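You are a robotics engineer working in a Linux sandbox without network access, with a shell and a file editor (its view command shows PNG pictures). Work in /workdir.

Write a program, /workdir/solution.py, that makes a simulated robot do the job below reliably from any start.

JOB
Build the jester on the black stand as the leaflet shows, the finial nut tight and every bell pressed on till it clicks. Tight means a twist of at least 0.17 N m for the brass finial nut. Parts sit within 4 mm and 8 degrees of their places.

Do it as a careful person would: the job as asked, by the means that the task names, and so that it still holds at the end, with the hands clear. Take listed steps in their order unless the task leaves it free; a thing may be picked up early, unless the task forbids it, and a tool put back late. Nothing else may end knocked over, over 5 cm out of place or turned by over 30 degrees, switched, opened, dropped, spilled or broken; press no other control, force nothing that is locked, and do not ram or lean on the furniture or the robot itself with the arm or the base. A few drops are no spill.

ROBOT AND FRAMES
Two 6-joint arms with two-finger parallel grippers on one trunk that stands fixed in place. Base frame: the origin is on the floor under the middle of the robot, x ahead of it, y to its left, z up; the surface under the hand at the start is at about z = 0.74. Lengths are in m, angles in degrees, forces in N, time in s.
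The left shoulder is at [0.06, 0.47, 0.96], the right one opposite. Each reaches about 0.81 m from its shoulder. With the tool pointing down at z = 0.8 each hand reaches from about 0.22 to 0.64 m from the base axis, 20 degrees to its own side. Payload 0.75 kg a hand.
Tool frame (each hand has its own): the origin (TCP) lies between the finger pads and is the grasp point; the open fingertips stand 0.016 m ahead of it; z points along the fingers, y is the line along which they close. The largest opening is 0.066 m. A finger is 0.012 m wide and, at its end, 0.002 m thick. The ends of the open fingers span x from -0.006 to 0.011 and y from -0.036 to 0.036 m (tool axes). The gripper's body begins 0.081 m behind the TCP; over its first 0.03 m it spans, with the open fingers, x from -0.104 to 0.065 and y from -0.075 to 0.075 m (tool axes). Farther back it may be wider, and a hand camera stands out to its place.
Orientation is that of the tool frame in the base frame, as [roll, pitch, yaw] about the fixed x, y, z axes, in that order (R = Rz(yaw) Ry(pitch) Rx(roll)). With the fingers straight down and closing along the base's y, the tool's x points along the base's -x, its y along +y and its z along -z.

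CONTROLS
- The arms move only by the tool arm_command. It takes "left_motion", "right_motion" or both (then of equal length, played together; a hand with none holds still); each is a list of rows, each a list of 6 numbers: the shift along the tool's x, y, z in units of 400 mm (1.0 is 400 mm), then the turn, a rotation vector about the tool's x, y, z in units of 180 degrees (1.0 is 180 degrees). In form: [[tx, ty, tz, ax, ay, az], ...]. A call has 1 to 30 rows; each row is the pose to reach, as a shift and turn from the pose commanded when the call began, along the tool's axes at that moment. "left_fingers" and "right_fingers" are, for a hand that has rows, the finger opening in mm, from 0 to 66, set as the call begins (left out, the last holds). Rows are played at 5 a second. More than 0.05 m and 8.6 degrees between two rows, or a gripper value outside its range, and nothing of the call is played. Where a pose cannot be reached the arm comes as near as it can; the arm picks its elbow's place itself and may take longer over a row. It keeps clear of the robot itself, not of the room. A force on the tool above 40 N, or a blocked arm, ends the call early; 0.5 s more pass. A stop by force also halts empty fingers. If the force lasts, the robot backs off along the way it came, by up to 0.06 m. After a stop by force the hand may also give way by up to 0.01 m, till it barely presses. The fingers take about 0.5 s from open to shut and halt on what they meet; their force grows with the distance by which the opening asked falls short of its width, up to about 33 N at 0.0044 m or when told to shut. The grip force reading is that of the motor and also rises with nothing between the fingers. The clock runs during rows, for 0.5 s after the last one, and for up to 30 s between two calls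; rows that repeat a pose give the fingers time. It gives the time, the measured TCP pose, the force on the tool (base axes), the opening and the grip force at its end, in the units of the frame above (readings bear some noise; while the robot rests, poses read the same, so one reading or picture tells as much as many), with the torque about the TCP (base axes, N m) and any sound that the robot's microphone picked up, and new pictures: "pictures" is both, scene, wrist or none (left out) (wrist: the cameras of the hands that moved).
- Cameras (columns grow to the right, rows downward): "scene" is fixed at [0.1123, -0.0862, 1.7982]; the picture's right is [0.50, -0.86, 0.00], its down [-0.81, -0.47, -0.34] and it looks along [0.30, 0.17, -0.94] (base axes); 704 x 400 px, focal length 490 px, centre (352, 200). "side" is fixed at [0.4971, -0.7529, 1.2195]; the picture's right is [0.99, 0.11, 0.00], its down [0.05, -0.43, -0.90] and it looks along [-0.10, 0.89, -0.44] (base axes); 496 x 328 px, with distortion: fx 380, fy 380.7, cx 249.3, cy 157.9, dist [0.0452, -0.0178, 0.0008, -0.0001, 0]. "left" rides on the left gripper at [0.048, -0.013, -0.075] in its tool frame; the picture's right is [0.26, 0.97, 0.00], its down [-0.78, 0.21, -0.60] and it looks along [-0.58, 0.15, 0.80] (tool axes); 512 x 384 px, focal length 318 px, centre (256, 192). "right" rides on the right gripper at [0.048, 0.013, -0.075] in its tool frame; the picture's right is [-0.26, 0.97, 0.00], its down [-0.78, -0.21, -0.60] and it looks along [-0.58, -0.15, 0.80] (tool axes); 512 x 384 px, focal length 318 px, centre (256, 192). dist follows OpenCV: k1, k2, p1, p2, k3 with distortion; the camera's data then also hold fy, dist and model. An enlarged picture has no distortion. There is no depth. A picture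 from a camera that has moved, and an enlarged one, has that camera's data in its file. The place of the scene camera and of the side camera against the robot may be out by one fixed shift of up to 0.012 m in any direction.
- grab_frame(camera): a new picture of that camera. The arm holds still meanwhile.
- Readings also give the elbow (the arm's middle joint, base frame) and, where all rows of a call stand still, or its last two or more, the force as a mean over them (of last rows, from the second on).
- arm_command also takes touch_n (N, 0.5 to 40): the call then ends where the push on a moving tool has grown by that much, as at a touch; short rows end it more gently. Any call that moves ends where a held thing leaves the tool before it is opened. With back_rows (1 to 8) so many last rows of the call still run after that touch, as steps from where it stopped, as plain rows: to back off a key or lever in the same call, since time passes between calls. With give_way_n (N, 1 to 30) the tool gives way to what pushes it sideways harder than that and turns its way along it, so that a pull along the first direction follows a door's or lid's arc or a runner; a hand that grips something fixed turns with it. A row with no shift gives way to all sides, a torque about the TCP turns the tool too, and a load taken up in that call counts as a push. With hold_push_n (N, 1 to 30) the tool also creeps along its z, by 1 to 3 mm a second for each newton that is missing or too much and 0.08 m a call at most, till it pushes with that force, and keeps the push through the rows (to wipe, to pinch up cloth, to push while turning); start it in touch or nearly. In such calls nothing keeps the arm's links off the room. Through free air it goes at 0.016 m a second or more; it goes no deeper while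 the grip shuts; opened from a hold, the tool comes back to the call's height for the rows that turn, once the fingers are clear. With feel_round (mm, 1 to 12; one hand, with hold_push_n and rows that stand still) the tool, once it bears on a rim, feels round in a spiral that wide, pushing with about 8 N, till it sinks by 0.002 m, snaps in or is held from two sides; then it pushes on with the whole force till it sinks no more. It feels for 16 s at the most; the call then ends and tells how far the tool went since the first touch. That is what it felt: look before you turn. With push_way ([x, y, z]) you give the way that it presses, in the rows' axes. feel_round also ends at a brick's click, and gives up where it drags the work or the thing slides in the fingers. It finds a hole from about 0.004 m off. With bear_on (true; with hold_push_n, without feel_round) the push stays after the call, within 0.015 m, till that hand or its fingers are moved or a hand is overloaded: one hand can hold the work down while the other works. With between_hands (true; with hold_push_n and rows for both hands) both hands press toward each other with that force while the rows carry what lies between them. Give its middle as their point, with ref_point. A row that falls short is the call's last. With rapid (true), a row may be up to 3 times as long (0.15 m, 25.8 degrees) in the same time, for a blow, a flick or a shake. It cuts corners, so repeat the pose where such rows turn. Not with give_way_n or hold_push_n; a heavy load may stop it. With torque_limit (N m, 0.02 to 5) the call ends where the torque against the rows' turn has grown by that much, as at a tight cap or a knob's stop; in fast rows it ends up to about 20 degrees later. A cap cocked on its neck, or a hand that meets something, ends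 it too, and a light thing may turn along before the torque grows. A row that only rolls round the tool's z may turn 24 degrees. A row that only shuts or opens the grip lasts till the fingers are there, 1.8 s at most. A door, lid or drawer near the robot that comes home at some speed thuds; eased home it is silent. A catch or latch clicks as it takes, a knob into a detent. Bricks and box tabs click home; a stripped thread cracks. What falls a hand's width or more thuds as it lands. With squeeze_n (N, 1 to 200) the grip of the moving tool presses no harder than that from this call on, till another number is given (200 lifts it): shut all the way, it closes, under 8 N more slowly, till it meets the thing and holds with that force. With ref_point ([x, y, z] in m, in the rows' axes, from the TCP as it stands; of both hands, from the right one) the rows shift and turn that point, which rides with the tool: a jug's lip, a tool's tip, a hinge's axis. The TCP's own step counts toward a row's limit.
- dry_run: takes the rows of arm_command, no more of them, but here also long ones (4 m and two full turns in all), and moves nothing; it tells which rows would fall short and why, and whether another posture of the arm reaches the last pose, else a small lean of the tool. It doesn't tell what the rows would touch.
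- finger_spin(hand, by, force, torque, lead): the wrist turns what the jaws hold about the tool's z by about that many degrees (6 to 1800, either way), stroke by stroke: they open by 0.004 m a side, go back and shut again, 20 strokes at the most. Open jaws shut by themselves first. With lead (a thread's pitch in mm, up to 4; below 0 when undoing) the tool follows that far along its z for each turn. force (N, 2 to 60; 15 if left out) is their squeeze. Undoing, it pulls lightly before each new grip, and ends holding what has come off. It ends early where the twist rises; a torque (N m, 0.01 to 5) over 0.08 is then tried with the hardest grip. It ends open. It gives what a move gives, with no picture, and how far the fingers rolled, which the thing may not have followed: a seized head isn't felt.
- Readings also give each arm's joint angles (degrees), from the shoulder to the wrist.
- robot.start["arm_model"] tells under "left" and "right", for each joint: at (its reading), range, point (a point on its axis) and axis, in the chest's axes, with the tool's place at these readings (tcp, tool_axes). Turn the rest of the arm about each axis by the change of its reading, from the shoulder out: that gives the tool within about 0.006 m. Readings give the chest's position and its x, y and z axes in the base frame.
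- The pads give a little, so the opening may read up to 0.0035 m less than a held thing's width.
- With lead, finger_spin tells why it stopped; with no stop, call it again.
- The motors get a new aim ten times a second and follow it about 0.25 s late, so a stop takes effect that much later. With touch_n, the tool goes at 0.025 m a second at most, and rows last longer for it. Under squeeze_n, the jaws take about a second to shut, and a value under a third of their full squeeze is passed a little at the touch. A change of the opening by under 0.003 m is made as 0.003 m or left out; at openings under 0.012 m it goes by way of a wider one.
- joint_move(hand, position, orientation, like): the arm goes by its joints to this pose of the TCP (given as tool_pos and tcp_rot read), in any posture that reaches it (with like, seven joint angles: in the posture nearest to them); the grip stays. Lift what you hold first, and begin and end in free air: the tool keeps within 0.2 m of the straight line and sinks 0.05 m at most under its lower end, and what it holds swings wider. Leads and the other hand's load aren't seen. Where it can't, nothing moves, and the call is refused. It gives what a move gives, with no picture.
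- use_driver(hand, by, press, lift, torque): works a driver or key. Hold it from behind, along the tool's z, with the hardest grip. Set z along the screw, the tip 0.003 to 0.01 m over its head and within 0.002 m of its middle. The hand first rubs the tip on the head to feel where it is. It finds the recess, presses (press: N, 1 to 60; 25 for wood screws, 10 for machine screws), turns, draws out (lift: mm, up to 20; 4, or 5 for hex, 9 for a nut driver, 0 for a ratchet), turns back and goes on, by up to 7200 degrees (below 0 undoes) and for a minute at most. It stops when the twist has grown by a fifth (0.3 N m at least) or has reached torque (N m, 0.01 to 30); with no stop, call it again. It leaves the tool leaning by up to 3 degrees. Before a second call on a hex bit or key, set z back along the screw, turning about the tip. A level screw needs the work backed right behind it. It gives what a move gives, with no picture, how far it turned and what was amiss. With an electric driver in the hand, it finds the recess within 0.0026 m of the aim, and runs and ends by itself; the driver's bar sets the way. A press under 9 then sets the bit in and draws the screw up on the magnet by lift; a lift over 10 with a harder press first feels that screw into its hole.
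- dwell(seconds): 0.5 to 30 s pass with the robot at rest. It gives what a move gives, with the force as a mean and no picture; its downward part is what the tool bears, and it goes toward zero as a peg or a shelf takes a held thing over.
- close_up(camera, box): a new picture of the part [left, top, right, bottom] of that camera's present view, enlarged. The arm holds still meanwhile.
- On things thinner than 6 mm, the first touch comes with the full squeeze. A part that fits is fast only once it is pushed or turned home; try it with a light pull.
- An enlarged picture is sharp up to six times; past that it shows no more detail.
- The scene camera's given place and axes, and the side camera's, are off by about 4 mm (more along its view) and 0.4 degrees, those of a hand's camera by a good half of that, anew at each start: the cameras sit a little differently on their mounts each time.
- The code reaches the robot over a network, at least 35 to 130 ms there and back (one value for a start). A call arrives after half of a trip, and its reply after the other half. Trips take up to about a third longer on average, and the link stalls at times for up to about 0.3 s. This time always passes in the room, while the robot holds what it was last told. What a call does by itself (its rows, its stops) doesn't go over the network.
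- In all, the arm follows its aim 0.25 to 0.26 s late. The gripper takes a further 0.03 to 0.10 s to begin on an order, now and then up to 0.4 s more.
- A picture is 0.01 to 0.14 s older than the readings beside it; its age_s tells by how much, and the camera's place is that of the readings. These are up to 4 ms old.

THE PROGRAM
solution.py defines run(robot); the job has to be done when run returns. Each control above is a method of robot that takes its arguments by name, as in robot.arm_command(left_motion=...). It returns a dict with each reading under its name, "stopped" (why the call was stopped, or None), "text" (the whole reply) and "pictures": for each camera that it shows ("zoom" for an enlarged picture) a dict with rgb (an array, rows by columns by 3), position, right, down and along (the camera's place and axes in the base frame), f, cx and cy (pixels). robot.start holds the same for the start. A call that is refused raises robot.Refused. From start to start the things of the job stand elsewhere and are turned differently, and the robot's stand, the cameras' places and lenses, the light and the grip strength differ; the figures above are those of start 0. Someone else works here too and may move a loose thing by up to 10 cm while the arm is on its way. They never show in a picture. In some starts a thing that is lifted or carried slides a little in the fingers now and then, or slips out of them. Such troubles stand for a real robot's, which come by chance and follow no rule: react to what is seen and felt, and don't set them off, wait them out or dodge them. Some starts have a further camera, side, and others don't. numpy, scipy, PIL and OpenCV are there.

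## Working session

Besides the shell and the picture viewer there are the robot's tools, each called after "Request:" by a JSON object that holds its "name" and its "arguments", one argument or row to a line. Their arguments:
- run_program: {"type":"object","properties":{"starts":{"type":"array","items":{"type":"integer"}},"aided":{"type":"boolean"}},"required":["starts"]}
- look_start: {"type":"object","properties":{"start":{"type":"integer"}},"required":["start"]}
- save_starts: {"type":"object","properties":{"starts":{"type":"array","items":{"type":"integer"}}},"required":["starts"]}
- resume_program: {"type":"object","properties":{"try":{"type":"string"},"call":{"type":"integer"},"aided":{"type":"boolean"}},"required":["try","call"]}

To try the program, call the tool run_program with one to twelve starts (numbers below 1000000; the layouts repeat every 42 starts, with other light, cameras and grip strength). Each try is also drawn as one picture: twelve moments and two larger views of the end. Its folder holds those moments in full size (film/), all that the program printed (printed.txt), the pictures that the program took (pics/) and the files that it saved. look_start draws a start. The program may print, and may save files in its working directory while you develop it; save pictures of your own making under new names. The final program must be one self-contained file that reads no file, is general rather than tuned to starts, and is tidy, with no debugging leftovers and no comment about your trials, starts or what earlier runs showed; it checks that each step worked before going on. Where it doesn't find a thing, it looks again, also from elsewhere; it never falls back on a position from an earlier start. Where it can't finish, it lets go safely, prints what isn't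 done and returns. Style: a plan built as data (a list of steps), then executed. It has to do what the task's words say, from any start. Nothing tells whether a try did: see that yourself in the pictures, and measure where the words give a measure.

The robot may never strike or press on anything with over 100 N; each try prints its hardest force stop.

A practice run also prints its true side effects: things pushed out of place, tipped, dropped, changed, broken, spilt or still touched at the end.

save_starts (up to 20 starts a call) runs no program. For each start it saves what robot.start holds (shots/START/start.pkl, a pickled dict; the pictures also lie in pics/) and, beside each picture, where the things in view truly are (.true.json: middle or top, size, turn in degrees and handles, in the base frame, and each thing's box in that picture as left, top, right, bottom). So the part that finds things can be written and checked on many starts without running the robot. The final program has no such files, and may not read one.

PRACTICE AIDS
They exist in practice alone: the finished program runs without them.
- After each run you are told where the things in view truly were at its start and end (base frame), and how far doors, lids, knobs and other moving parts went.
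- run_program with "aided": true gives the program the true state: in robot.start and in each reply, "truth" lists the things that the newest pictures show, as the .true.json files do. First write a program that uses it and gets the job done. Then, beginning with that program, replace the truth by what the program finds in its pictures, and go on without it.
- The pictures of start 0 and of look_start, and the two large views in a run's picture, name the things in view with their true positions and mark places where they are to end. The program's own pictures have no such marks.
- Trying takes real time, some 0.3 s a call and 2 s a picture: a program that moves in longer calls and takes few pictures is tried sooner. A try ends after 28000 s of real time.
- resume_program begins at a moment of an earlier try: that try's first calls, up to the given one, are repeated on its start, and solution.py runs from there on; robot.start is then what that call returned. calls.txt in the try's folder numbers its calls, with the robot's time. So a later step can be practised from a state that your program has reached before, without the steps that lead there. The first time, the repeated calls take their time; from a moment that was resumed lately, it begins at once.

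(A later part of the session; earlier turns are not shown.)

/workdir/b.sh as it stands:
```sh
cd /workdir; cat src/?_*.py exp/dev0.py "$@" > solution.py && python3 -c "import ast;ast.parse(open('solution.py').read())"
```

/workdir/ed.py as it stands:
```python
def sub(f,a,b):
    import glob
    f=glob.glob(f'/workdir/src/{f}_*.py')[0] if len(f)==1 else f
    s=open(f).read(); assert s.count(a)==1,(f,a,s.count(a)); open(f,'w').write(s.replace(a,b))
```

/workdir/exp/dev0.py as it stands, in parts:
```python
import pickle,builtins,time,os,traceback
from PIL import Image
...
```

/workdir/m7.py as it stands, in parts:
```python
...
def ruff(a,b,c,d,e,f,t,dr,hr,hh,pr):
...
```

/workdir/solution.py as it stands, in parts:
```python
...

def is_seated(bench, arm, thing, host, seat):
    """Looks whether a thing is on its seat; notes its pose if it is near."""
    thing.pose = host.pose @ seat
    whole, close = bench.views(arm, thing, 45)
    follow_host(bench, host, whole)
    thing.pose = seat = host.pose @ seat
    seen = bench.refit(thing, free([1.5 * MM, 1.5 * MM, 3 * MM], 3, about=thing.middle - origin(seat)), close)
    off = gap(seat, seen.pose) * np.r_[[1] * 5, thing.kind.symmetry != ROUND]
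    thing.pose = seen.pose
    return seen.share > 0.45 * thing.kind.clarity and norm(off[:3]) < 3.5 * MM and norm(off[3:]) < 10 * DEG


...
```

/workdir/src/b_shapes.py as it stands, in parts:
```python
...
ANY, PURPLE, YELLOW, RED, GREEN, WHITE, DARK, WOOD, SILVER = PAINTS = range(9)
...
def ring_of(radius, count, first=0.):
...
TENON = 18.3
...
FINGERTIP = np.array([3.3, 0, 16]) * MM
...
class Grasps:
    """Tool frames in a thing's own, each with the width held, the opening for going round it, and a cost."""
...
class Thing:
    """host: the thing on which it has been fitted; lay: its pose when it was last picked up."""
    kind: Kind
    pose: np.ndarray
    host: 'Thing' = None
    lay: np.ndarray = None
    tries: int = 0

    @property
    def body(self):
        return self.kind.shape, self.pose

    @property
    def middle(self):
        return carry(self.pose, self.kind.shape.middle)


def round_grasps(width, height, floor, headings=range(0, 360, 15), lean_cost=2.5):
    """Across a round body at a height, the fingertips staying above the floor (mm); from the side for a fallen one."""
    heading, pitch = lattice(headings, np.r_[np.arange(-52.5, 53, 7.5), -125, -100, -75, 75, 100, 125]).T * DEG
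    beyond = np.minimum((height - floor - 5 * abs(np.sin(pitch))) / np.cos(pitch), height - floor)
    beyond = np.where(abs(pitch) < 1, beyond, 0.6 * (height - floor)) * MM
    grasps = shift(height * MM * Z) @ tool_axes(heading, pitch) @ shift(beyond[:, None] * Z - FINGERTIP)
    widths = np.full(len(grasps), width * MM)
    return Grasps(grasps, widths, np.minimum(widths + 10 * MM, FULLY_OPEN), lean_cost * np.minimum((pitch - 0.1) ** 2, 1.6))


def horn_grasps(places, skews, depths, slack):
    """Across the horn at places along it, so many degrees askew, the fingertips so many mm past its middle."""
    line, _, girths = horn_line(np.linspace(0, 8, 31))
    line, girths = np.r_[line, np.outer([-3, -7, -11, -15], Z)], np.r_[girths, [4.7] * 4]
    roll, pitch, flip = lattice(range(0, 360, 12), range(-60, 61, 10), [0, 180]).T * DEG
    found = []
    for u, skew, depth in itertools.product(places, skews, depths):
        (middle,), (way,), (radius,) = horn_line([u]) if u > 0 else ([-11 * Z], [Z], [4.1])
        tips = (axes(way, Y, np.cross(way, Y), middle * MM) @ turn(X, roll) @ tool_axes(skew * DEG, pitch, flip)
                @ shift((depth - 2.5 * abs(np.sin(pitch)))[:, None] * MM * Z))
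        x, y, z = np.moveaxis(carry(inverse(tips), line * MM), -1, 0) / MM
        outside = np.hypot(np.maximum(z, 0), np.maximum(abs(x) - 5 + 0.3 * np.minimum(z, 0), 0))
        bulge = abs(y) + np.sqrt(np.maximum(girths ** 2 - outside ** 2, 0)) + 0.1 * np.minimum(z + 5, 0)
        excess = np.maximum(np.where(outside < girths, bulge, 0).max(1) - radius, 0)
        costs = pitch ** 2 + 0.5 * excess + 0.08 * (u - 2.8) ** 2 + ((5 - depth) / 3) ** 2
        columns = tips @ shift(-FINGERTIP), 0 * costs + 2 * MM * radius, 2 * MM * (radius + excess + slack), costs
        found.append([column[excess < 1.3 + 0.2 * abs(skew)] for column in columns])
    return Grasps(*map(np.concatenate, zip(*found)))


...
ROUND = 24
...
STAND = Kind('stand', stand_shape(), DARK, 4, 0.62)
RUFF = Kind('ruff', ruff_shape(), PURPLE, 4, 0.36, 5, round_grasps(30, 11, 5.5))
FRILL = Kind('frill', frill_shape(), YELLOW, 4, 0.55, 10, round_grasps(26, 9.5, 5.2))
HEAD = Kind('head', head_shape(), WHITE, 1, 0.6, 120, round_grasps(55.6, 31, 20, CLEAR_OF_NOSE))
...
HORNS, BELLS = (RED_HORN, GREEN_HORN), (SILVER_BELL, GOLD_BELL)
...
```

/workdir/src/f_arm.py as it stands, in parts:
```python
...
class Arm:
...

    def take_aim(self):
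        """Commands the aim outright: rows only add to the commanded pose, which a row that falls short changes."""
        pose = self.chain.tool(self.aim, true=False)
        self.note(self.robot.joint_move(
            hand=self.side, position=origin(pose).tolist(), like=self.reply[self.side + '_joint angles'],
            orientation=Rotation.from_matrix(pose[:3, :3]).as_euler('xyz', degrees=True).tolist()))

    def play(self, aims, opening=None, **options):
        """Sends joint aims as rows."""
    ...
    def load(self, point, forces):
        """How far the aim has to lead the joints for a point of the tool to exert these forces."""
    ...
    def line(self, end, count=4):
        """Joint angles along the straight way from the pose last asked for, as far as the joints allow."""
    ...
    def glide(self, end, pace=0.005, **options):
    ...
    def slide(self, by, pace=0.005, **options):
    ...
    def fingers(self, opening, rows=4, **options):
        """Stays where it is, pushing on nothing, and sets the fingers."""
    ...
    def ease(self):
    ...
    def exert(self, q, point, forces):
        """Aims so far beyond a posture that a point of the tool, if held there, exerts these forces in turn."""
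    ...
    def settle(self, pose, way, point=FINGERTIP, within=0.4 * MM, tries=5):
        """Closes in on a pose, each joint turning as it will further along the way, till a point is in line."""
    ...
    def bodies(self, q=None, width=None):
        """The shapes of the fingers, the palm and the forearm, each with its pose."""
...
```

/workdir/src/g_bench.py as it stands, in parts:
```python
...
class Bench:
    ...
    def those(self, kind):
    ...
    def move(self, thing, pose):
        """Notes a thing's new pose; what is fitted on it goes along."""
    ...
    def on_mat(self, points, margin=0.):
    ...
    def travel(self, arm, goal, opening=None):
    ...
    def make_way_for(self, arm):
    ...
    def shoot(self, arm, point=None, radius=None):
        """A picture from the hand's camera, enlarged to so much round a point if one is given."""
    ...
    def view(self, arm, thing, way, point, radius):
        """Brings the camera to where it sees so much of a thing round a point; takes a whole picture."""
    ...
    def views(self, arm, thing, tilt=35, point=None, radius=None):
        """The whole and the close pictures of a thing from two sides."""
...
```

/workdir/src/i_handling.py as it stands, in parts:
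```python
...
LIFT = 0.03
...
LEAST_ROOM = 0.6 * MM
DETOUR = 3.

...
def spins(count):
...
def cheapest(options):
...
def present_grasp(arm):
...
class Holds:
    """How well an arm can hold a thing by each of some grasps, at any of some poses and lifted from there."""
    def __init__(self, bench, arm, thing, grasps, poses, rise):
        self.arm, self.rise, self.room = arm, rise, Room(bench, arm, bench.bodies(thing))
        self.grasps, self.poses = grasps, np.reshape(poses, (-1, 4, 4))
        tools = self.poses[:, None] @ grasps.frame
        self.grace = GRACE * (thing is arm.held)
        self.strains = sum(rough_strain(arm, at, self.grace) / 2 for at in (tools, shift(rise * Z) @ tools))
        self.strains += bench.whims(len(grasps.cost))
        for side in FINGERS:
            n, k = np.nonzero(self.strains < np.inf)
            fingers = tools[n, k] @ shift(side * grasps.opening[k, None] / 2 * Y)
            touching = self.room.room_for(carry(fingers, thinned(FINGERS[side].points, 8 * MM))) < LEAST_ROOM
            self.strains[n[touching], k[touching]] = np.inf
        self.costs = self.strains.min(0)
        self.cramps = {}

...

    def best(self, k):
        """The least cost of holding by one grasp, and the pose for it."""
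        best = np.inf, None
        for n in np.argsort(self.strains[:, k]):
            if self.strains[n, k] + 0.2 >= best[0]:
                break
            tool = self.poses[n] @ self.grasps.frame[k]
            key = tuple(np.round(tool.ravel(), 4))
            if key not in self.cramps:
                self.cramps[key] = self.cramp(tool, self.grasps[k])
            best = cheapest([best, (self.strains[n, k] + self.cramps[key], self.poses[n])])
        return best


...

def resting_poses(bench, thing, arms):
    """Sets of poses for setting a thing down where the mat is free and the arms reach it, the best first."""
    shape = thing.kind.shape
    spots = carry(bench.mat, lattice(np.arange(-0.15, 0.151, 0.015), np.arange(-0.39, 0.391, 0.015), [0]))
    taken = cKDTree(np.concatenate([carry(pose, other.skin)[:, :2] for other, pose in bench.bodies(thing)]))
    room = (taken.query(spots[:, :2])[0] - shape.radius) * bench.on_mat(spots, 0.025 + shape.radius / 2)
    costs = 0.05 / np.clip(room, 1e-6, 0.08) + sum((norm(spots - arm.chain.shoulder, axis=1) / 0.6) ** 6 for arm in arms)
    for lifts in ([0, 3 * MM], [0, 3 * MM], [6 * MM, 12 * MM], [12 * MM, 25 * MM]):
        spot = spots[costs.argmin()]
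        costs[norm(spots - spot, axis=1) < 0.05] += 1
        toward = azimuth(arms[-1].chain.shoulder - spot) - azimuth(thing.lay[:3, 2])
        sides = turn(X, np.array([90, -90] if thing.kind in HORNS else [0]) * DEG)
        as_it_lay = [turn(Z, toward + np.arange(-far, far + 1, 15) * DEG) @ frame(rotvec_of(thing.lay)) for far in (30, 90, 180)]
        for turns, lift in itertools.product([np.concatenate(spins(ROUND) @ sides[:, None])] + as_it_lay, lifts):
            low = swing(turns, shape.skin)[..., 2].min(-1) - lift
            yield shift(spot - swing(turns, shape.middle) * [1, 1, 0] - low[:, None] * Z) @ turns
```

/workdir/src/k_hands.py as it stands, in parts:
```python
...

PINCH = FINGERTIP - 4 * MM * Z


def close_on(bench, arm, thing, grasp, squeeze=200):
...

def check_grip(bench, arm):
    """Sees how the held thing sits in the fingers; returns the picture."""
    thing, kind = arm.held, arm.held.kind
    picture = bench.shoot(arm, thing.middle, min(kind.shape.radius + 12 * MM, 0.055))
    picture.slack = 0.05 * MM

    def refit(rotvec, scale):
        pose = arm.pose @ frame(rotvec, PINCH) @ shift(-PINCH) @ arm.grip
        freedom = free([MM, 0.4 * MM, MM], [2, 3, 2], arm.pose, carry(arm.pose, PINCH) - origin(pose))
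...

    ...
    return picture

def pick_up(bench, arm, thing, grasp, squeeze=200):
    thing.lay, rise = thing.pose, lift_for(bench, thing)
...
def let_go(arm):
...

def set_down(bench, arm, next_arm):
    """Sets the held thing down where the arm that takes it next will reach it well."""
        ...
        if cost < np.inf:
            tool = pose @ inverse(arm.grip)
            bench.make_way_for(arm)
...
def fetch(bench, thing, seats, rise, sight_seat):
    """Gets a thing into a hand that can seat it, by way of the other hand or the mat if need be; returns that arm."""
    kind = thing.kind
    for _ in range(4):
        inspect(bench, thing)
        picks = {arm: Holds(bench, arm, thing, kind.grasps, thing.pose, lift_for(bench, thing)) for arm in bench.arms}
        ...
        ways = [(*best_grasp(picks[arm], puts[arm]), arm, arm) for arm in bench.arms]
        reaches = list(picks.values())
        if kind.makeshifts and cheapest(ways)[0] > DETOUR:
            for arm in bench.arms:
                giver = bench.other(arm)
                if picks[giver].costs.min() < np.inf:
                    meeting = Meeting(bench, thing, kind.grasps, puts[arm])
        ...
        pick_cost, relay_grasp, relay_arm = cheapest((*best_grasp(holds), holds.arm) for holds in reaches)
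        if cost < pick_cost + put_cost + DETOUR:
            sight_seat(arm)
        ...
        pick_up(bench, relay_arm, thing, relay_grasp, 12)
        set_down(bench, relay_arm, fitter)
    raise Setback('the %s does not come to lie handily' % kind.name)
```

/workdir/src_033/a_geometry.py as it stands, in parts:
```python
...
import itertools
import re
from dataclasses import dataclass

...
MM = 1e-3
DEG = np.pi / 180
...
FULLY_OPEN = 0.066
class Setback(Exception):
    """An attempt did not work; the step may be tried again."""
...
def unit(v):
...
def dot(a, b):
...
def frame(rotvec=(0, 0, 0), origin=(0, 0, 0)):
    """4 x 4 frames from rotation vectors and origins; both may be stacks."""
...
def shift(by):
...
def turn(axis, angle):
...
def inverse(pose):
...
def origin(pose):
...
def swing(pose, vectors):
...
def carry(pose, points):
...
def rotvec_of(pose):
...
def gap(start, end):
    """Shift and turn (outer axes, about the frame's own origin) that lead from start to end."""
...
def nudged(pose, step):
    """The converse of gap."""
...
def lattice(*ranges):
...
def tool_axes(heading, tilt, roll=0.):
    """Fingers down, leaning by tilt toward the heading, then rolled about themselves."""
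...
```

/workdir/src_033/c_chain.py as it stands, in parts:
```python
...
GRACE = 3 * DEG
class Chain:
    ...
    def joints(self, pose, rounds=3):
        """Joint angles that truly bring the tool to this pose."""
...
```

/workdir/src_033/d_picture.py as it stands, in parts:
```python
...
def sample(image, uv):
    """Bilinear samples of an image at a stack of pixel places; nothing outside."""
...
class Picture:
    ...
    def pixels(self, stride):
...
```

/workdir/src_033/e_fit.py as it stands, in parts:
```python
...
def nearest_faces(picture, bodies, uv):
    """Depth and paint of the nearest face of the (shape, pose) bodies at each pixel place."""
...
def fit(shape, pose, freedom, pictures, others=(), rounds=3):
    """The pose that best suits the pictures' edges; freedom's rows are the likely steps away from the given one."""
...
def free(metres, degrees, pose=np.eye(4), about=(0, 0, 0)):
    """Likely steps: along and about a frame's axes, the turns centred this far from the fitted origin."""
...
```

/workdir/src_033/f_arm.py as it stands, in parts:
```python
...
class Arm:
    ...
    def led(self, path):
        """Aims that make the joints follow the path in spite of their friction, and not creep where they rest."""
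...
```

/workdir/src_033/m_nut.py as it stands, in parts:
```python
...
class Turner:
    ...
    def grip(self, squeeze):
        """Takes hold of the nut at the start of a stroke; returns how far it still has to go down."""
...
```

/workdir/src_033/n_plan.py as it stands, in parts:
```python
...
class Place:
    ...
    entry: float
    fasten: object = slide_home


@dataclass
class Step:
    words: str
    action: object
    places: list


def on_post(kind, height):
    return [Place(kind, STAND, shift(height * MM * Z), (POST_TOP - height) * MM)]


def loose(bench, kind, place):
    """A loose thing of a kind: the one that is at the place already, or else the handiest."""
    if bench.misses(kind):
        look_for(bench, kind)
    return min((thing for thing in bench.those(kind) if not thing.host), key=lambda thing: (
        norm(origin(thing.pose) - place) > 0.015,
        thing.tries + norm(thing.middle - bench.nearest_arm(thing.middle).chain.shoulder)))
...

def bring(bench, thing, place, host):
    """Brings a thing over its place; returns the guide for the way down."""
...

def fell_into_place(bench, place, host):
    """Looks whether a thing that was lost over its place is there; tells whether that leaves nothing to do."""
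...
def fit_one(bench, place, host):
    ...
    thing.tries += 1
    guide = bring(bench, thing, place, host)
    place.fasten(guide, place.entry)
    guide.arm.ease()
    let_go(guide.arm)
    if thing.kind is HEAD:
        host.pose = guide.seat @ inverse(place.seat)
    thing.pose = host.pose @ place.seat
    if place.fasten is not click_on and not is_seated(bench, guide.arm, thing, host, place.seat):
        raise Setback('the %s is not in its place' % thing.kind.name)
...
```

```bash
cd /workdir && cat > e2.py <<'E'
from ed import sub
def cut(f,a,b,new):
    import glob
    f=glob.glob(f'/workdir/src/{f}_*.py')[0]; s=open(f).read(); i=s.index(a); j=s.index(b,i) if b else len(s); open(f,'w').write(s[:i]+new+s[j:])
# ---- shapes
cut('b','def round_grasps','def horn_grasps','''def round_grasps(width, height, floor, headings=range(0, 360, 15), lean_cost=2.5):
    """Grasps across a round body at a height, the fingertips staying above the floor (mm); then those from the side."""
    heading, pitch = lattice(headings, np.r_[np.arange(-52.5, 53, 7.5), -125, -100, -75, 75, 100, 125]).T * DEG
    from_above = abs(pitch) < 1
    beyond = np.minimum((height - floor - 5 * abs(np.sin(pitch))) / np.cos(pitch), height - floor)
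    beyond = np.where(from_above, beyond, 0.6 * (height - floor)) * MM
    frames = shift(height * MM * Z) @ tool_axes(heading, pitch) @ shift(beyond[:, None] * Z - FINGERTIP)
    widths = np.full(len(frames), width * MM)
    costs = np.where(from_above, lean_cost * (pitch - 0.1) ** 2, 3)
    grasps = Grasps(frames, widths, np.minimum(widths + 10 * MM, FULLY_OPEN), costs)
    return grasps[from_above], grasps[~from_above]


''')
s=open('src/b_shapes.py').read(); i=s.index('RUFF = Kind'); s=s[:i]+s[i:].replace(' round_grasps(',' *round_grasps('); open('src/b_shapes.py','w').write(s)
# ---- handling
sub('i','self.grace = GRACE * (thing is arm.held)','self.grace = GRACE * (grasps is not thing.kind.grasps)')
cut('i','def resting_poses',None,'''def resting_poses(bench, thing, arms):
    """Sets of poses for setting a thing down where the mat is free and the arms reach it, the best first."""
    shape = thing.kind.shape
    spots = carry(bench.mat, lattice(np.arange(-0.15, 0.151, 0.015), np.arange(-0.39, 0.391, 0.015), [0]))
    taken = cKDTree(np.concatenate([carry(pose, other.skin)[:, :2] for other, pose in bench.bodies(thing)]))
    room = (taken.query(spots[:, :2])[0] - shape.radius) * bench.on_mat(spots, 0.025 + shape.radius / 2)
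    costs = 0.05 / np.clip(room, 1e-6, 0.08) + sum((norm(spots - arm.chain.shoulder, axis=1) / 0.6) ** 6 for arm in arms)
    steady = list(turn(X, np.array([90, -90] if thing.kind in HORNS else [0]) * DEG))
    as_it_lay, as_held = [frame(rotvec_of(thing.lay))], [frame(rotvec_of(thing.pose))]
    for lifts, families in [([0, 3], [steady, as_it_lay])] * 2 + [([0, 6, 15, 25], [steady, as_it_lay, as_held])] * 3:
        spot = spots[costs.argmin()]
        costs[norm(spots - spot, axis=1) < 0.05] += 1
        for family, lift in itertools.product(families, lifts):
            turns = np.concatenate([spins(ROUND) @ attitude for attitude in family])
            low = swing(turns, shape.skin)[..., 2].min(-1) - lift * MM
            yield shift(spot - swing(turns, shape.middle) * [1, 1, 0] - low[:, None] * Z) @ turns
''')
sub('i','''    def best(self, k):
        """The least cost of holding by one grasp, and the pose for it."""''','''    def handiness(self, bench, thing, poses):
        """For each pose in which the thing might lie, about what it costs to bring it here from there."""
        totals = self.grasps.cost + self.costs
        some = np.argsort(totals)[:1500:1 + len(totals) // 1000]
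        return np.minimum((Holds(bench, self.arm, thing, self.grasps[some], poses, LIFT).strains + totals[some]).min(1), 20)

    def best(self, k):
        """The least cost of holding by one grasp, and the pose for it."""''')
sub('i','DETOUR = 3.','DETOUR = 5.')
# ---- hands
cut('k','def check_grip','def pick_up','''def fit_grip(bench, arm, pictures):
    """Finds out from pictures how the held thing sits in the fingers."""
    thing, kind = arm.held, arm.held.kind

    def refit(rotvec, scale):
        pivot = carry(arm.grip, kind.shape.middle) if kind in BELLS else PINCH
        pose = arm.pose @ frame(rotvec, pivot) @ shift(-pivot) @ arm.grip
        freedom = free([MM, 0.4 * MM, MM], [2, 3, 2], arm.pose, carry(arm.pose, pivot) - origin(pose))
        return fit(kind.shape, pose, scale * freedom, pictures, bench.bodies(thing))

    seen = refit(0 * Z, 1)
    if kind in BELLS or seen.share < 0.9 * kind.clarity:
        other = max((refit(rotvec * DEG, 3) for rotvec in slips_of(kind)), key=lambda f: f.share * f.length)
        seen = other if other.share * other.length > 1.25 * seen.share * seen.length else seen
    if seen.share < 0.45 * kind.clarity:
        raise Setback('the %s is not made out in the fingers' % kind.name)
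    thing.pose, arm.grip = seen.pose, inverse(arm.pose) @ seen.pose


def slips_of(kind):
    """The turns (degrees, tool axes) that a kind of thing may make between the fingers."""
    if kind in BELLS:
        return np.outer(range(-160, 161, 20), Y)
    return lattice([-20, 0, 20], range(-40, 41, 20), [-22, 0, 22]) if kind.lean > 90 else np.outer([-12, 0, 12], Y)


def check_grip(bench, arm):
    """Looks at the held thing; returns the picture."""
    picture = bench.shoot(arm, arm.held.middle, min(arm.held.kind.shape.radius + 12 * MM, 0.055))
    picture.slack = EXACT
    fit_grip(bench, arm, [picture])
    return picture


''')
sub('k','''PINCH = FINGERTIP - 4 * MM * Z
''','''PINCH = FINGERTIP - 4 * MM * Z
EXACT = 0.05 * MM
''')
cut('k','def set_down','            tool = pose','''def set_down(bench, arm, puts=None):
    """Sets the held thing down where it will be easy to take again, for these puts if any are given."""
    thing = arm.held
    for poses in resting_poses(bench, thing, [arm, puts.arm] if puts and thing.kind not in HORNS else bench.arms):
        holds = Holds(bench, arm, thing, present_grasp(arm), poses, LIFT)
        if holds.best(0)[0] < np.inf:
            holds.strains += puts.handiness(bench, thing, poses)[:, None] if puts else 0
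            pose = holds.best(0)[1]
''')
sub('k','''    for _ in range(4):
        inspect''','''    for detour in DETOUR * np.array([1, 3, 20, 20]):
        inspect''')
sub('k','''        reaches = list(picks.values())
        if kind.makeshifts and cheapest(ways)[0] > DETOUR:
            for arm in bench.arms:
                giver = bench.other(arm)
                if picks[giver].costs.min() < np.inf:''','''        reaches = list(picks.values())
        if cheapest(ways)[0] > DETOUR:
            for arm in bench.arms:
                giver = bench.other(arm)
                if kind in HORNS and picks[giver].costs.min() < np.inf:''')
sub('k','put_cost + DETOUR:','put_cost + detour:')
sub('k','set_down(bench, relay_arm, fitter)','set_down(bench, relay_arm, puts[fitter])')
E
python3 e2.py; cat >> ed.py <<'E'
def cut(f,a,b,new):
    import glob
    f=glob.glob(f'/workdir/src/{f}_*.py')[0] if len(f)==1 else f
    s=open(f).read(); i=s.index(a); j=s.index(b,i) if b else len(s); open(f,'w').write(s[:i]+new+s[j:])
E
cat > src/l_fitting.py <<'E'


# ---------------------------------------------------------------- measuring what is built

def follow_host(bench, host, pictures):
    """Notes where whole pictures show a built thing; tells whether they do."""
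    tilt = 0 if host.kind is STAND else 2
    freedom = free([2.5 * MM, 2.5 * MM, tilt * MM], [tilt, tilt, 2 * tilt], about=host.middle - origin(host.pose))
    seen = bench.refit(host, freedom, pictures)
    if seen.share > 0.45 * host.kind.clarity:
        bench.move(host, seen.pose)
    return seen.share > 0.45 * host.kind.clarity


def follow_stand(bench, pictures):
    """Finds the stand with all that is on it in whole pictures, going out from where it was."""
    stand = bench.those(STAND)[0]
    before, steps = stand.pose, np.arange(-8, 9) * 13 * MM
    base = next((ruff for ruff in bench.those(RUFF) if ruff.host), stand)

    def refit(pose):
        bench.move(stand, pose)
        for _ in range(2):
            seen = bench.refit(base, free([4 * MM, 4 * MM, 0], [0, 0, 6 * (base is not stand)]), pictures)
            bench.move(stand, seen.pose @ inverse(base.pose) @ stand.pose)
        return -seen.share, stand.pose

    for step in sorted(lattice(steps, steps, [0]), key=norm):
        yaws = range(-45, 45, 15) if base is not stand and norm(step) < 0.02 else [0]
        lack, pose = cheapest(refit(shift(step) @ before @ turn(Z, yaw * DEG)) for yaw in yaws)
        if -lack > 0.5 * base.kind.clarity:
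            bench.move(stand, pose)
            return follow_face(bench, pictures)
    bench.move(stand, before)


def follow_face(bench, pictures):
    """Settles by the head's white half, if that is on, which of its four ways the stand is turned."""
    stand, lights, whites = bench.those(STAND)[0], [], []
    for head, picture in itertools.product([head for head in bench.those(HEAD) if head.host], pictures):
        uv = picture.pixels(4)
        faces = np.array([nearest_faces(picture, [(HEAD.shape, pose)], uv) for pose in head.pose @ spins(4)])
        seen = faces[0, 0] < nearest_faces(picture, bench.bodies(head) + picture.hands, uv)[0]
        lights.extend(sample(picture.rgb, uv).min(1)[seen])
        whites.extend(faces[:, 1, seen].T == WHITE)
    if lights:
        bench.move(stand, stand.pose @ spins(4)[np.argmax((lights - np.mean(lights)) @ whites)])


def sight_host(bench, arm, host, mouth):
    """Measures where a built thing is, above all round its point that is to take the next one."""
    kind = host.kind
    for _ in range(2):
        point = carry(host.pose, mouth)
        whole, close = bench.views(arm, host, 42, point, 0.03 if kind is STAND else 0.022)
        if not follow_host(bench, host, whole):
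            follow_stand(bench, whole)
        if norm(carry(host.pose, mouth) - point) < 8 * MM:
            break
    freedom = free([1.2 * MM, 1.2 * MM, 0.7 * MM], [0, 0, 6 if kind is STAND else 2])
    starts = host.pose @ turn(Z, np.arange(-45, 45, 15) * DEG) if kind is STAND else [host.pose]
    seen = max((fit(kind.shape, pose, freedom, close, bench.bodies(host)) for pose in starts), key=lambda f: f.length)
    if seen.share < 0.4 * kind.clarity:
        raise Setback('the %s is not where it was' % kind.name)
    bench.move(host, seen.pose)


def is_seated(bench, arm, thing, host, seat):
    """Looks whether a thing is on its seat; notes its pose if it is near."""
    thing.pose = host.pose @ seat
    whole, close = bench.views(arm, thing, 45)
    follow_host(bench, host, whole)
    thing.pose = seat = host.pose @ seat
    seen = bench.refit(thing, free([1.5 * MM, 1.5 * MM, 3 * MM], 3, about=thing.middle - origin(seat)), close)
    off = gap(seat, seen.pose) * np.r_[[1] * 5, thing.kind.symmetry != ROUND]
    thing.pose = seen.pose
    return seen.share > 0.45 * thing.kind.clarity and norm(off[:3]) < 3.5 * MM and norm(off[3:]) < 10 * DEG


# ---------------------------------------------------------------- fitting things on

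HOVER = 0.012
WRIGGLES = np.array([4 * Z, -4 * Z, 3 * X, 3 * Y, -3 * X, -3 * Y, 8 * Z, -8 * Z]) * DEG


def align(bench, picture, thing):
    """Shifts a picture's camera so that it shows a thing where that is known to be; tells whether it shows it."""
    picture.slack = EXACT
    seen = bench.refit(thing, free([2 * MM, 2 * MM, 0], 0, picture.pose), [picture])
    picture.pose = shift(origin(thing.pose - seen.pose)) @ picture.pose
    return seen.share > 0.5 * thing.kind.clarity and seen.length > 0.015


class Guide:
    """Moves a held thing along the vertical through its seat; heights count from there."""

    def __init__(self, bench, arm, place, host):
        self.bench, self.arm, self.thing, self.place, self.host = bench, arm, arm.held, place, host
        self.offset, self.twist = np.zeros(3), np.zeros(3)
        self.turn = self.first_grip = self.witness = None

    @property
    def seat(self):
        return self.host.pose @ self.turn

    @property
    def point(self):
        return carry(self.arm.grip, self.place.tip)

    @property
    def miss(self):
        return carry(self.arm.pose, self.point) - carry(self.seat, self.place.tip)

    @property
    def height(self):
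        return self.miss[2]

    @property
    def is_deep(self):
        """Whether the thing is so far on that it may be let go."""
        return self.height < min(self.place.entry - 8 * MM, 0.03)

    @property
    def slip(self):
        """How far the thing has tipped in the fingers since it was lined up."""
        return norm(self.arm.grip[:3, 2] - self.first_grip[:3, 2])

    def tool(self, height):
        tip = nudged(self.seat @ shift(self.place.tip), np.r_[self.offset + height * Z, self.twist])
        return tip @ shift(-self.place.tip) @ inverse(self.arm.grip)

    def line_up(self):
        """Brings the thing over its seat, and for a small seat the other hand's camera beside it."""
        bench, arm, place, host = self.bench, self.arm, self.place, self.host
        cost, seat = Holds(bench, arm, self.thing, present_grasp(arm), host.pose @ place.turns, place.rise).best(0)
        if cost == np.inf or self.thing.kind in BELLS and arm.grip[2, 2] > -0.5:
            raise Setback('the %s cannot be seated as it is held' % self.thing.kind.name)
        self.turn, self.first_grip, self.witness = inverse(host.pose) @ seat, arm.grip, None
        bench.make_way_for(arm)
        bench.travel(arm, arm.chain.joints(self.tool(place.rise)))
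        arm.settle(self.tool(place.entry + HOVER), -Z, self.point, 0.8 * MM)
        if host.kind is not STAND:
            other, mouth = bench.other(arm), carry(host.pose, place.mouth)
            across = unit(np.cross(Z, mouth - origin(arm.pose @ arm.chain.lens)))
            with contextlib.suppress(Setback):
                bench.view(other, host, across * np.sign(across @ (mouth - other.chain.shoulder)) - 0.6 * Z, mouth, 0.012)
                self.witness = other
        self.take_bearings()

    def take_bearings(self):
        """Sees how the thing sits in the fingers, and just where its seat is from there."""
        bench, arm, host = self.bench, self.arm, self.host
        mouth, held = carry(host.pose, self.place.mouth), check_grip(bench, arm)
        pictures = [bench.shoot(arm) if host.kind is STAND else bench.shoot(arm, mouth, 0.022)]
        pictures[0].slack = EXACT
        side = self.witness and bench.shoot(self.witness, mouth + HOVER * Z, 0.03)
        if side and align(bench, side, self.thing):
            side.slack = MM
            fit_grip(bench, arm, [held, side])
            pictures += [side] * int(align(bench, side, self.thing))
        seen = bench.refit(host, free(1.2 * MM, [0, 0, 1]), pictures)
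        if seen.share > 0.5 * host.kind.clarity and host.kind is not STAND:
            bench.move(host, seen.pose)
        elif seen.share < 0.25 * host.kind.clarity and seen.length > 0.05 * seen.share:
            raise Setback('the %s has moved' % host.kind.name)

    def press(self, force):
        self.arm.exert(self.arm.q, self.point, np.outer([-force] * 3, Z))

    def wriggle(self):
        """Turns the caught thing this way and that under a push; stays at a turn that lets it sink, if one does."""
        arm, height, twist = self.arm, self.height, self.twist
        self.offset = self.miss * [1, 1, 0]
        for self.twist in np.r_[twist + WRIGGLES, [twist]]:
            arm.play(arm.led(arm.line(self.tool(height)), arm.load(self.point, -8 * Z)))
            if self.height < height - 2 * MM:
                return True
        return False

    def urge(self, goal, forces):
        for force in forces:
            self.press(force)
            if self.height < goal + 1.4 * MM:
                return True
        return False

    def sink(self, height, stride):
        """Goes down stride by stride, pressing and wriggling where the thing hangs back; False if it is held up."""
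        goal = self.height
        while goal > height:
            goal = max(height, min(goal, self.height) - stride)
            self.arm.glide(self.tool(goal), max(2 * MM, stride / 5))
            if self.height > goal + 2.5 * MM and not self.urge(goal, (6, 11)):
                caught = self.height < self.place.entry - 4 * MM
                if caught and self.wriggle():
                    goal = self.height
                elif not (self.is_deep and self.urge(goal, (18, 25))):
                    return False
        return True

    def lift(self):
        self.arm.ease()
        self.arm.slide((self.place.entry + 3 * MM - self.height) * Z, 3 * MM)
        self.twist = np.zeros(3)
        self.arm.slide((HOVER - 3 * MM) * Z)
        self.arm.take_aim()
        self.take_bearings()
        if self.slip > 8 * DEG:
            self.line_up()

    def enter(self):
        """Gets the thing started: where it lands on the rim, it is lifted and tried at the next likeliest place."""
        entry, places = self.place.entry, lattice(*[np.arange(-4, 4.1, 0.25) * MM] * 2, [0])
        belief = np.exp(-dot(places, places) / (2 * (1.3 * MM) ** 2))
        for _ in range(9):
            self.offset = places[belief.argmax()]
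            self.arm.settle(self.tool(entry + 4 * MM), -Z, self.point)
            if self.sink(max(0, entry - 22 * MM), 10 * MM if entry < 8 * MM else 7 * MM) or self.is_deep:
                return
            for tried in (self.offset, self.miss):
                belief *= 1 - 0.65 * np.exp(-(norm((places - tried)[:, :2], axis=1) / (1.1 * MM)) ** 4)
            self.lift()
        raise Setback('the %s does not go on' % self.thing.kind.name)


def slide_home(guide):
    guide.enter()
    if not guide.sink(0, 15 * MM) and not guide.is_deep:
        raise Setback('the %s jams' % guide.thing.kind.name)
    for force in (6, 12):
        guide.press(force)


def press_bell(guide, hardest):
    """Presses ever harder, toward the host's own seat and tipping along with it; tells whether the bell clicked."""
    arm, start = guide.arm, guide.arm.pose
    pinch = carry(start, PINCH)
    lever = pinch - origin(guide.host.pose)
    way = -Z - 0.5 * unit(lever)[2] * unit(lever * [1, 1, 0])
    for force, rocking in [(force, 0) for force in range(7, hardest + 1, 3)] + [(hardest - 2, 4)]:
        moved = carry(arm.pose, PINCH) - pinch
        tool = frame(np.cross(lever, moved) / dot(lever, lever), pinch + moved * Z) @ shift(-pinch) @ start
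        sideways = np.r_[ring_of(rocking, 8 if rocking else 1), np.zeros((2, 2))] @ [X, Y]
        arm.exert(arm.chain.joints(tool), PINCH, force * way + sideways)
        if not arm.clicked and force > 7:
            check_grip(guide.bench, arm)
        if arm.clicked or guide.slip > 16 * DEG:
            break
    return arm.clicked


def click_on(guide):
    guide.arm.heard = ''
    for hardest in (19, 22, 25):
        guide.enter()
        if press_bell(guide, hardest):
            return
        guide.lift()
    raise Setback('the %s does not click' % guide.thing.kind.name)
E
cat > e3.py <<'E'
from ed import *
sub('f','''    def take_aim(self):''','''    @property
    def clicked(self):
        return 'snap' in self.heard or 'click' in self.heard

    def take_aim(self):''')
sub('a','import re\n','')
sub('exp/dev0.py','import pickle,','import re,pickle,')
sub('n','''    fasten: object = slide_home
''','''    fasten: object = slide_home

    @property
    def tip(self):
        """The point of the thing that meets its host first."""
        return -TENON * MM * Z * (self.kind in HORNS)

    @property
    def mouth(self):
        """The point of the host that the tip meets."""
        return carry(self.seat, self.tip + self.entry * Z)

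    @property
    def rise(self):
        return self.entry + 0.018

    @property
    def turns(self):
        return self.seat @ spins(max(self.kind.symmetry, STAND.symmetry * (self.host is STAND)))
''')
cut('n','def bring','def fell_into','')
sub('n','''    guide = bring(bench, thing, place, host)
    place.fasten(guide, place.entry)
    guide.arm.ease()
    let_go(guide.arm)
''','''    arm = fetch(bench, thing, host.pose @ place.turns, place.rise, lambda arm: sight_host(bench, arm, host, place.mouth))
    guide = Guide(bench, arm, place, host)
    guide.line_up()
    place.fasten(guide)
    arm.ease()
    let_go(arm)
''')
sub('n','is_seated(bench, guide.arm,','is_seated(bench, arm,')
E
python3 e3.py
```

```text
(no output)
```

```bash
cd /workdir && for n in 0 1 2 5 6; do awk '/FIT/{b=/bell/; if(b) print $3} b && /sink|press|push|snap|Setb/' runs/033_start$n/log.txt | sed -e 's/ F \[[^]]*\]//' -e 's/^ *[0-9]* *//' -e 's/push \[[^ ]* [^ ]* -\([0-9]*\).0\]/p\1/' -e 's/>>.*/CLICK/' -e 's/sink \[[^]]*\] -> /S/' | tr '\n' ' ' | sed -e 's/silver \([Sp]\)/\nsilver \1/g; s/gold \([Sp]\)/\ngold \1/g' | cut -c1-330; echo; done
```

```text
silver S[0.4 0.7 1.1] True lean 45 p7 [-0.0 0.1 -2.0] p10 [-0.5 1.0 -1.2] CLICK p13 [0.5 0.4 -1.8] 
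silver S[1.1 0.2 2.5] True lean 5 p7 [-0.4 0.2 -2.3] p10 [-1.2 0.8 -4.6] CLICK p13 [-0.1 -0.8 -2.0] 
silver S[0.8 -0.1 0.7] True lean 5 p7 [-2.3 1.0 -5.2] CLICK p10 [0.9 -0.1 -3.9] 
silver Setback: the silver bell has moved 
silver Setback: the silver bell is not where it was 
silver S[0.2 -1.2 1.2] True lean 24 p7 [-0.3 0.6 -1.8] p10 [0.5 0.3 -1.2] CLICK p13 [-0.4 0.0 -1.6] Done: press the silver bells on the ruff 
gold S[2.4 -1.3 -1.0] True lean 22 p7 [-0.2 0.5 -0.2] p10 [-0.1 -0.1 -0.6] p13 [-0.5 0.4 -0.3] p16 [-1.2 1.7 -2.4] p19 [-0.9 1.0 -4.3] CLICK p17 [-2.2 0.5 -8.1] 
gold S[0.2 0.6 1.3] True lean 22 p7 [-0.2 1.4 -2.3] p10 [1.1 2.4 -1.3] CLICK p13 [-0.5 0.8 -1.1] 
gold S[1.0 -0.4 1.4] True lean 40 CLICK p7 [0.4 -0.6 -4.3] 
gold S[1.0 0.3 0.5] True lean 18 p7 [-0.5 0.2 -1.2] CLICK p10 [0.3 -0.1 -1.1] Done: press the gold bells on the horns 


silver S[0.9 -0.1 1.4] True lean 31 p7 [-0.8 0.5 -2.2] CLICK p10 [-0.6 0.1 -2.2] 
silver S[-0.0 0.3 1.4] True lean 24 p7 [-1.2 -2.1 -4.2] p10 [0.2 0.0 -1.3] p13 [0.0 -0.1 -0.6] p16 [-0.2 -0.1 -0.6] CLICK p19 [-0.2 -0.4 -1.9] 
silver S[-0.7 -0.9 0.2] True lean 22 p7 [-0.2 -0.8 -1.6] p10 [0.3 0.2 -1.3] CLICK p13 [0.1 -0.3 -1.5] 
silver S[0.0 0.7 0.9] True lean 15 p7 [-0.3 -0.1 -1.6] CLICK p10 [0.4 -0.3 -2.8] Done: press the silver bells on the ruff 
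gold S[3.5 -0.6 0.6] True lean 39 p7 [-5.3 -0.7 -10.4] p10 [-2.3 -0.4 -12.3] p13 [-0.8 -1.2 -1.0] p16 [0.7 0.9 -0.2] p19 [-3.4 -2.1 -0.7] p17 [3.0 2.2 0.1] S[1.0 -0.8 0.8] True lean 76 p7 [-3.7 1.0 -7.8] p10 [-1.2 0.4 -2.1] p13 [-0.3 0.5 -0.5] p16 [-0.4 0.3 -0.1] p19 [-0.0 -0.3 -0.1] p22 [-0.7 0.3 -0.6] Setback: the right arm wa
gold Setback: the gold bell is not where it was 


silver S[-2.3 -0.9 2.0] True lean 39 p7 [0.7 0.2 -1.3] p10 [-0.7 2.0 -4.2] p13 [0.0 0.2 -0.8] p16 [-0.0 0.3 -0.8] p19 [-0.7 0.3 -2.2] CLICK p17 [0.5 -1.0 -1.5] 
silver S[-0.9 -0.5 -1.8] True lean 29 p7 [-0.9 0.3 -1.8] CLICK p10 [0.1 -0.4 -2.8] 
silver S[-0.5 -0.6 0.7] True lean 31 p7 [-0.7 0.0 -1.3] p10 [0.0 -0.2 -1.4] CLICK p13 [-0.0 0.2 -1.8] 
silver Setback: the silver bell is not where it was 
silver S[0.2 0.9 1.8] True lean 47 p7 [0.2 -0.3 -2.7] p10 [0.4 0.4 -1.5] p13 [-0.2 0.2 -0.8] p16 [1.1 -2.4 -3.4] p19 [0.2 0.5 -0.8] p17 [0.3 0.5 -0.4] S[-0.1 -3.2 -3.9] True lean 41 p7 [-1.2 -3.9 -9.4] p10 [1.8 -4.1 -15.1] p13 [-1.9 6.7 -3.2] p16 [-1.5 -0.0 -1.6] p19 [0.2 0.4 -0.5] p22 [0.0 0.1 -0.0] p25 [-0.1 -0.1 -0.2] p23 [0.
silver Setback: the silver bell has moved 
silver Setback: the fingers do not get round the silver bell 
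silver S[0.2 -0.9 0.7] True lean 47 p7 [0.5 -0.6 -2.2] p10 [0.5 -0.5 -3.1] p13 [-0.1 -0.6 -2.1] p16 [0.1 0.0 -1.1] p19 [0.3 -0.1 -0.5] p17 [0.2 -0.1 -0.0] S[0.9 -2.2 0.6] True lean 47 p7 [0.4 0.0 -2.8] p10 [0.1 -0.7 -0.7] p13 [0.0 -0.3 -0.1] p16 [0.2 -0.1 -0.1] p19 [0.1 -0.0 -0.1] p22 [0.0 -0.1 0.0] p25 [0.1 -0.0 -0.1] p23 [0.2 
silver S[0.3 0.3 1.4] True lean 41 p7 [-0.4 0.2 -1.1] p10 [-0.6 0.1 -2.0] p13 [-4.7 -0.7 -8.3] p16 [1.8 -1.4 -2.1] p19 [-0.4 0.7 -0.9] p17 [0.6 -1.0 -1.3] S[-3.2 1.8 -3.2] True lean 26 p7 [-3.3 0.9 -7.2] p10 [-5.6 6.2 -19.7] p13 [12.0 1.3 -11.4] p16 [-0.5 -2.1 1.0] p19 [-0.2 0.3 -0.0] p22 [-0.1 -0.1 0.0] p25 [-0.3 0.5 -0.1] p23 
silver Setback: the silver bell does not come to lie handily Not done: press the silver bells on the ruff Not done: press the gold bells on the horns 


silver press 6 [1.3 0.1 2.1] S[1.5 -0.2 0.9] True lean 52 p7 [-0.2 -0.2 -1.7] p10 [-0.1 0.4 -1.2] p13 [0.1 0.3 -1.1] p16 [0.0 -0.2 0.1] p19 [0.1 0.0 0.1] p17 [-0.6 -0.0 -0.6] press 6 [0.3 0.1 2.3] press 11 [0.1 -0.1 1.4] S[0.1 -0.1 1.4] True lean 51 p7 [0.5 0.0 -0.1] p10 [-0.4 -0.2 -0.2] p13 [0.6 0.1 -0.9] p16 [0.1 -0.1 -0.3] p1
silver press 6 [2.9 -1.6 1.9] press 11 [2.2 -1.9 1.0] S[2.2 -1.9 1.0] True lean 35 p7 [-0.1 -0.1 -0.1] p10 [0.2 -0.2 -0.5] p13 [-0.0 0.0 -0.5] p16 [-1.1 -1.9 -3.5] p19 [-2.7 -3.7 -9.5] p17 [1.2 1.1 -2.3] Setback: the right arm does not reach there 
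silver S[1.1 -0.3 -1.0] True lean 24 p7 [-0.4 -0.2 -1.8] CLICK p10 [-0.2 0.0 -1.6] 
silver S[0.6 0.4 1.1] True lean 12 p7 [0.1 0.3 -1.4] p10 [-0.0 -0.1 -1.1] p13 [-1.1 0.2 -4.7] CLICK p16 [0.8 0.2 -2.0] 
silver S[-0.5 0.6 0.3] True lean 5 p7 [-0.8 2.1 -3.4] p10 [0.7 0.6 -5.1] CLICK p13 [0.2 -1.1 -2.4] 
silver S[0.6 0.3 0.5] True lean 23 p7 [0.1 -0.2 -0.9] p10 [-0.8 -0.3 -1.6] p13 [0.3 0.2 -1.7] p16 [-0.2 0.5 -1.8] p19 [0.2 -0.1 -0.5] p17 [-0.2 0.2 -0.8] S[-0.2 -0.2 0.5] True lean 19 p7 [-0.8 0.3 -1.7] p10 [0.2 -0.2 -1.6] p13 [0.7 0.3 -1.2] p16 [-0.0 0.1 -1.0] CLICK p19 [0.2 -0.5 -0.9] Done: press the silver bells on the ruff 
gold S[2.6 -0.2 -0.8] True lean 43 p7 [0.8 -0.5 -1.2] p10 [-0.2 0.1 -0.4] CLICK p13 [-1.1 -2.2 -3.8] 
gold S[0.5 0.4 1.4] True lean 23 p7 [-0.7 2.4 -3.0] p10 [2.1 1.6 -2.0] p13 [-2.0 1.6 -1.0] p16 [0.3 -0.5 -5.0] p19 [-1.1 -0.9 -0.5] CLICK p17 [-3.4 -2.5 -7.0] 
gold S[-0.1 1.2 0.2] True lean 35 p7 [-0.7 -0.1 -1.0] CLICK p10 [-0.1 0.7 -0.8] 
gold S[0.2 0.1 0.2] True lean 18 p7 [-0.3 0.6 -2.0] p10 [0.8 0.2 -1.9] p13 [0.4 0.4 -2.2] CLICK p16 [0.0 -0.0 -3.5] Done: press the gold bells on the horns 


silver S[-0.4 -0.1 0.5] True lean 21 CLICK p7 [-0.5 -0.3 -2.7] 
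silver S[0.9 0.7 1.2] True lean 10 p7 [0.1 -0.9 -3.4] p10 [-0.3 0.3 -2.8] p13 [0.1 0.4 -1.1] CLICK p16 [-0.5 0.0 -1.7] 
silver S[0.3 -0.3 0.3] True lean 16 p7 [-0.4 0.1 -1.2] p10 [-0.2 0.0 -1.1] p13 [-0.0 0.0 -1.2] CLICK p16 [-0.3 1.1 -1.4] 
silver S[-2.6 -0.4 0.0] True lean 15 p7 [0.1 0.5 -1.0] p10 [0.1 -0.1 -1.2] p13 [-0.1 0.5 -1.0] p16 [-3.1 2.9 -4.2] p19 [-0.6 1.5 -6.6] p17 [-2.4 1.8 -10.0] Setback: the left arm does not reach there 
silver S[-0.4 -0.5 0.9] True lean 39 p7 [0.5 -0.6 -1.1] CLICK p10 [-0.3 0.3 -2.9] Done: press the silver bells on the ruff 
```

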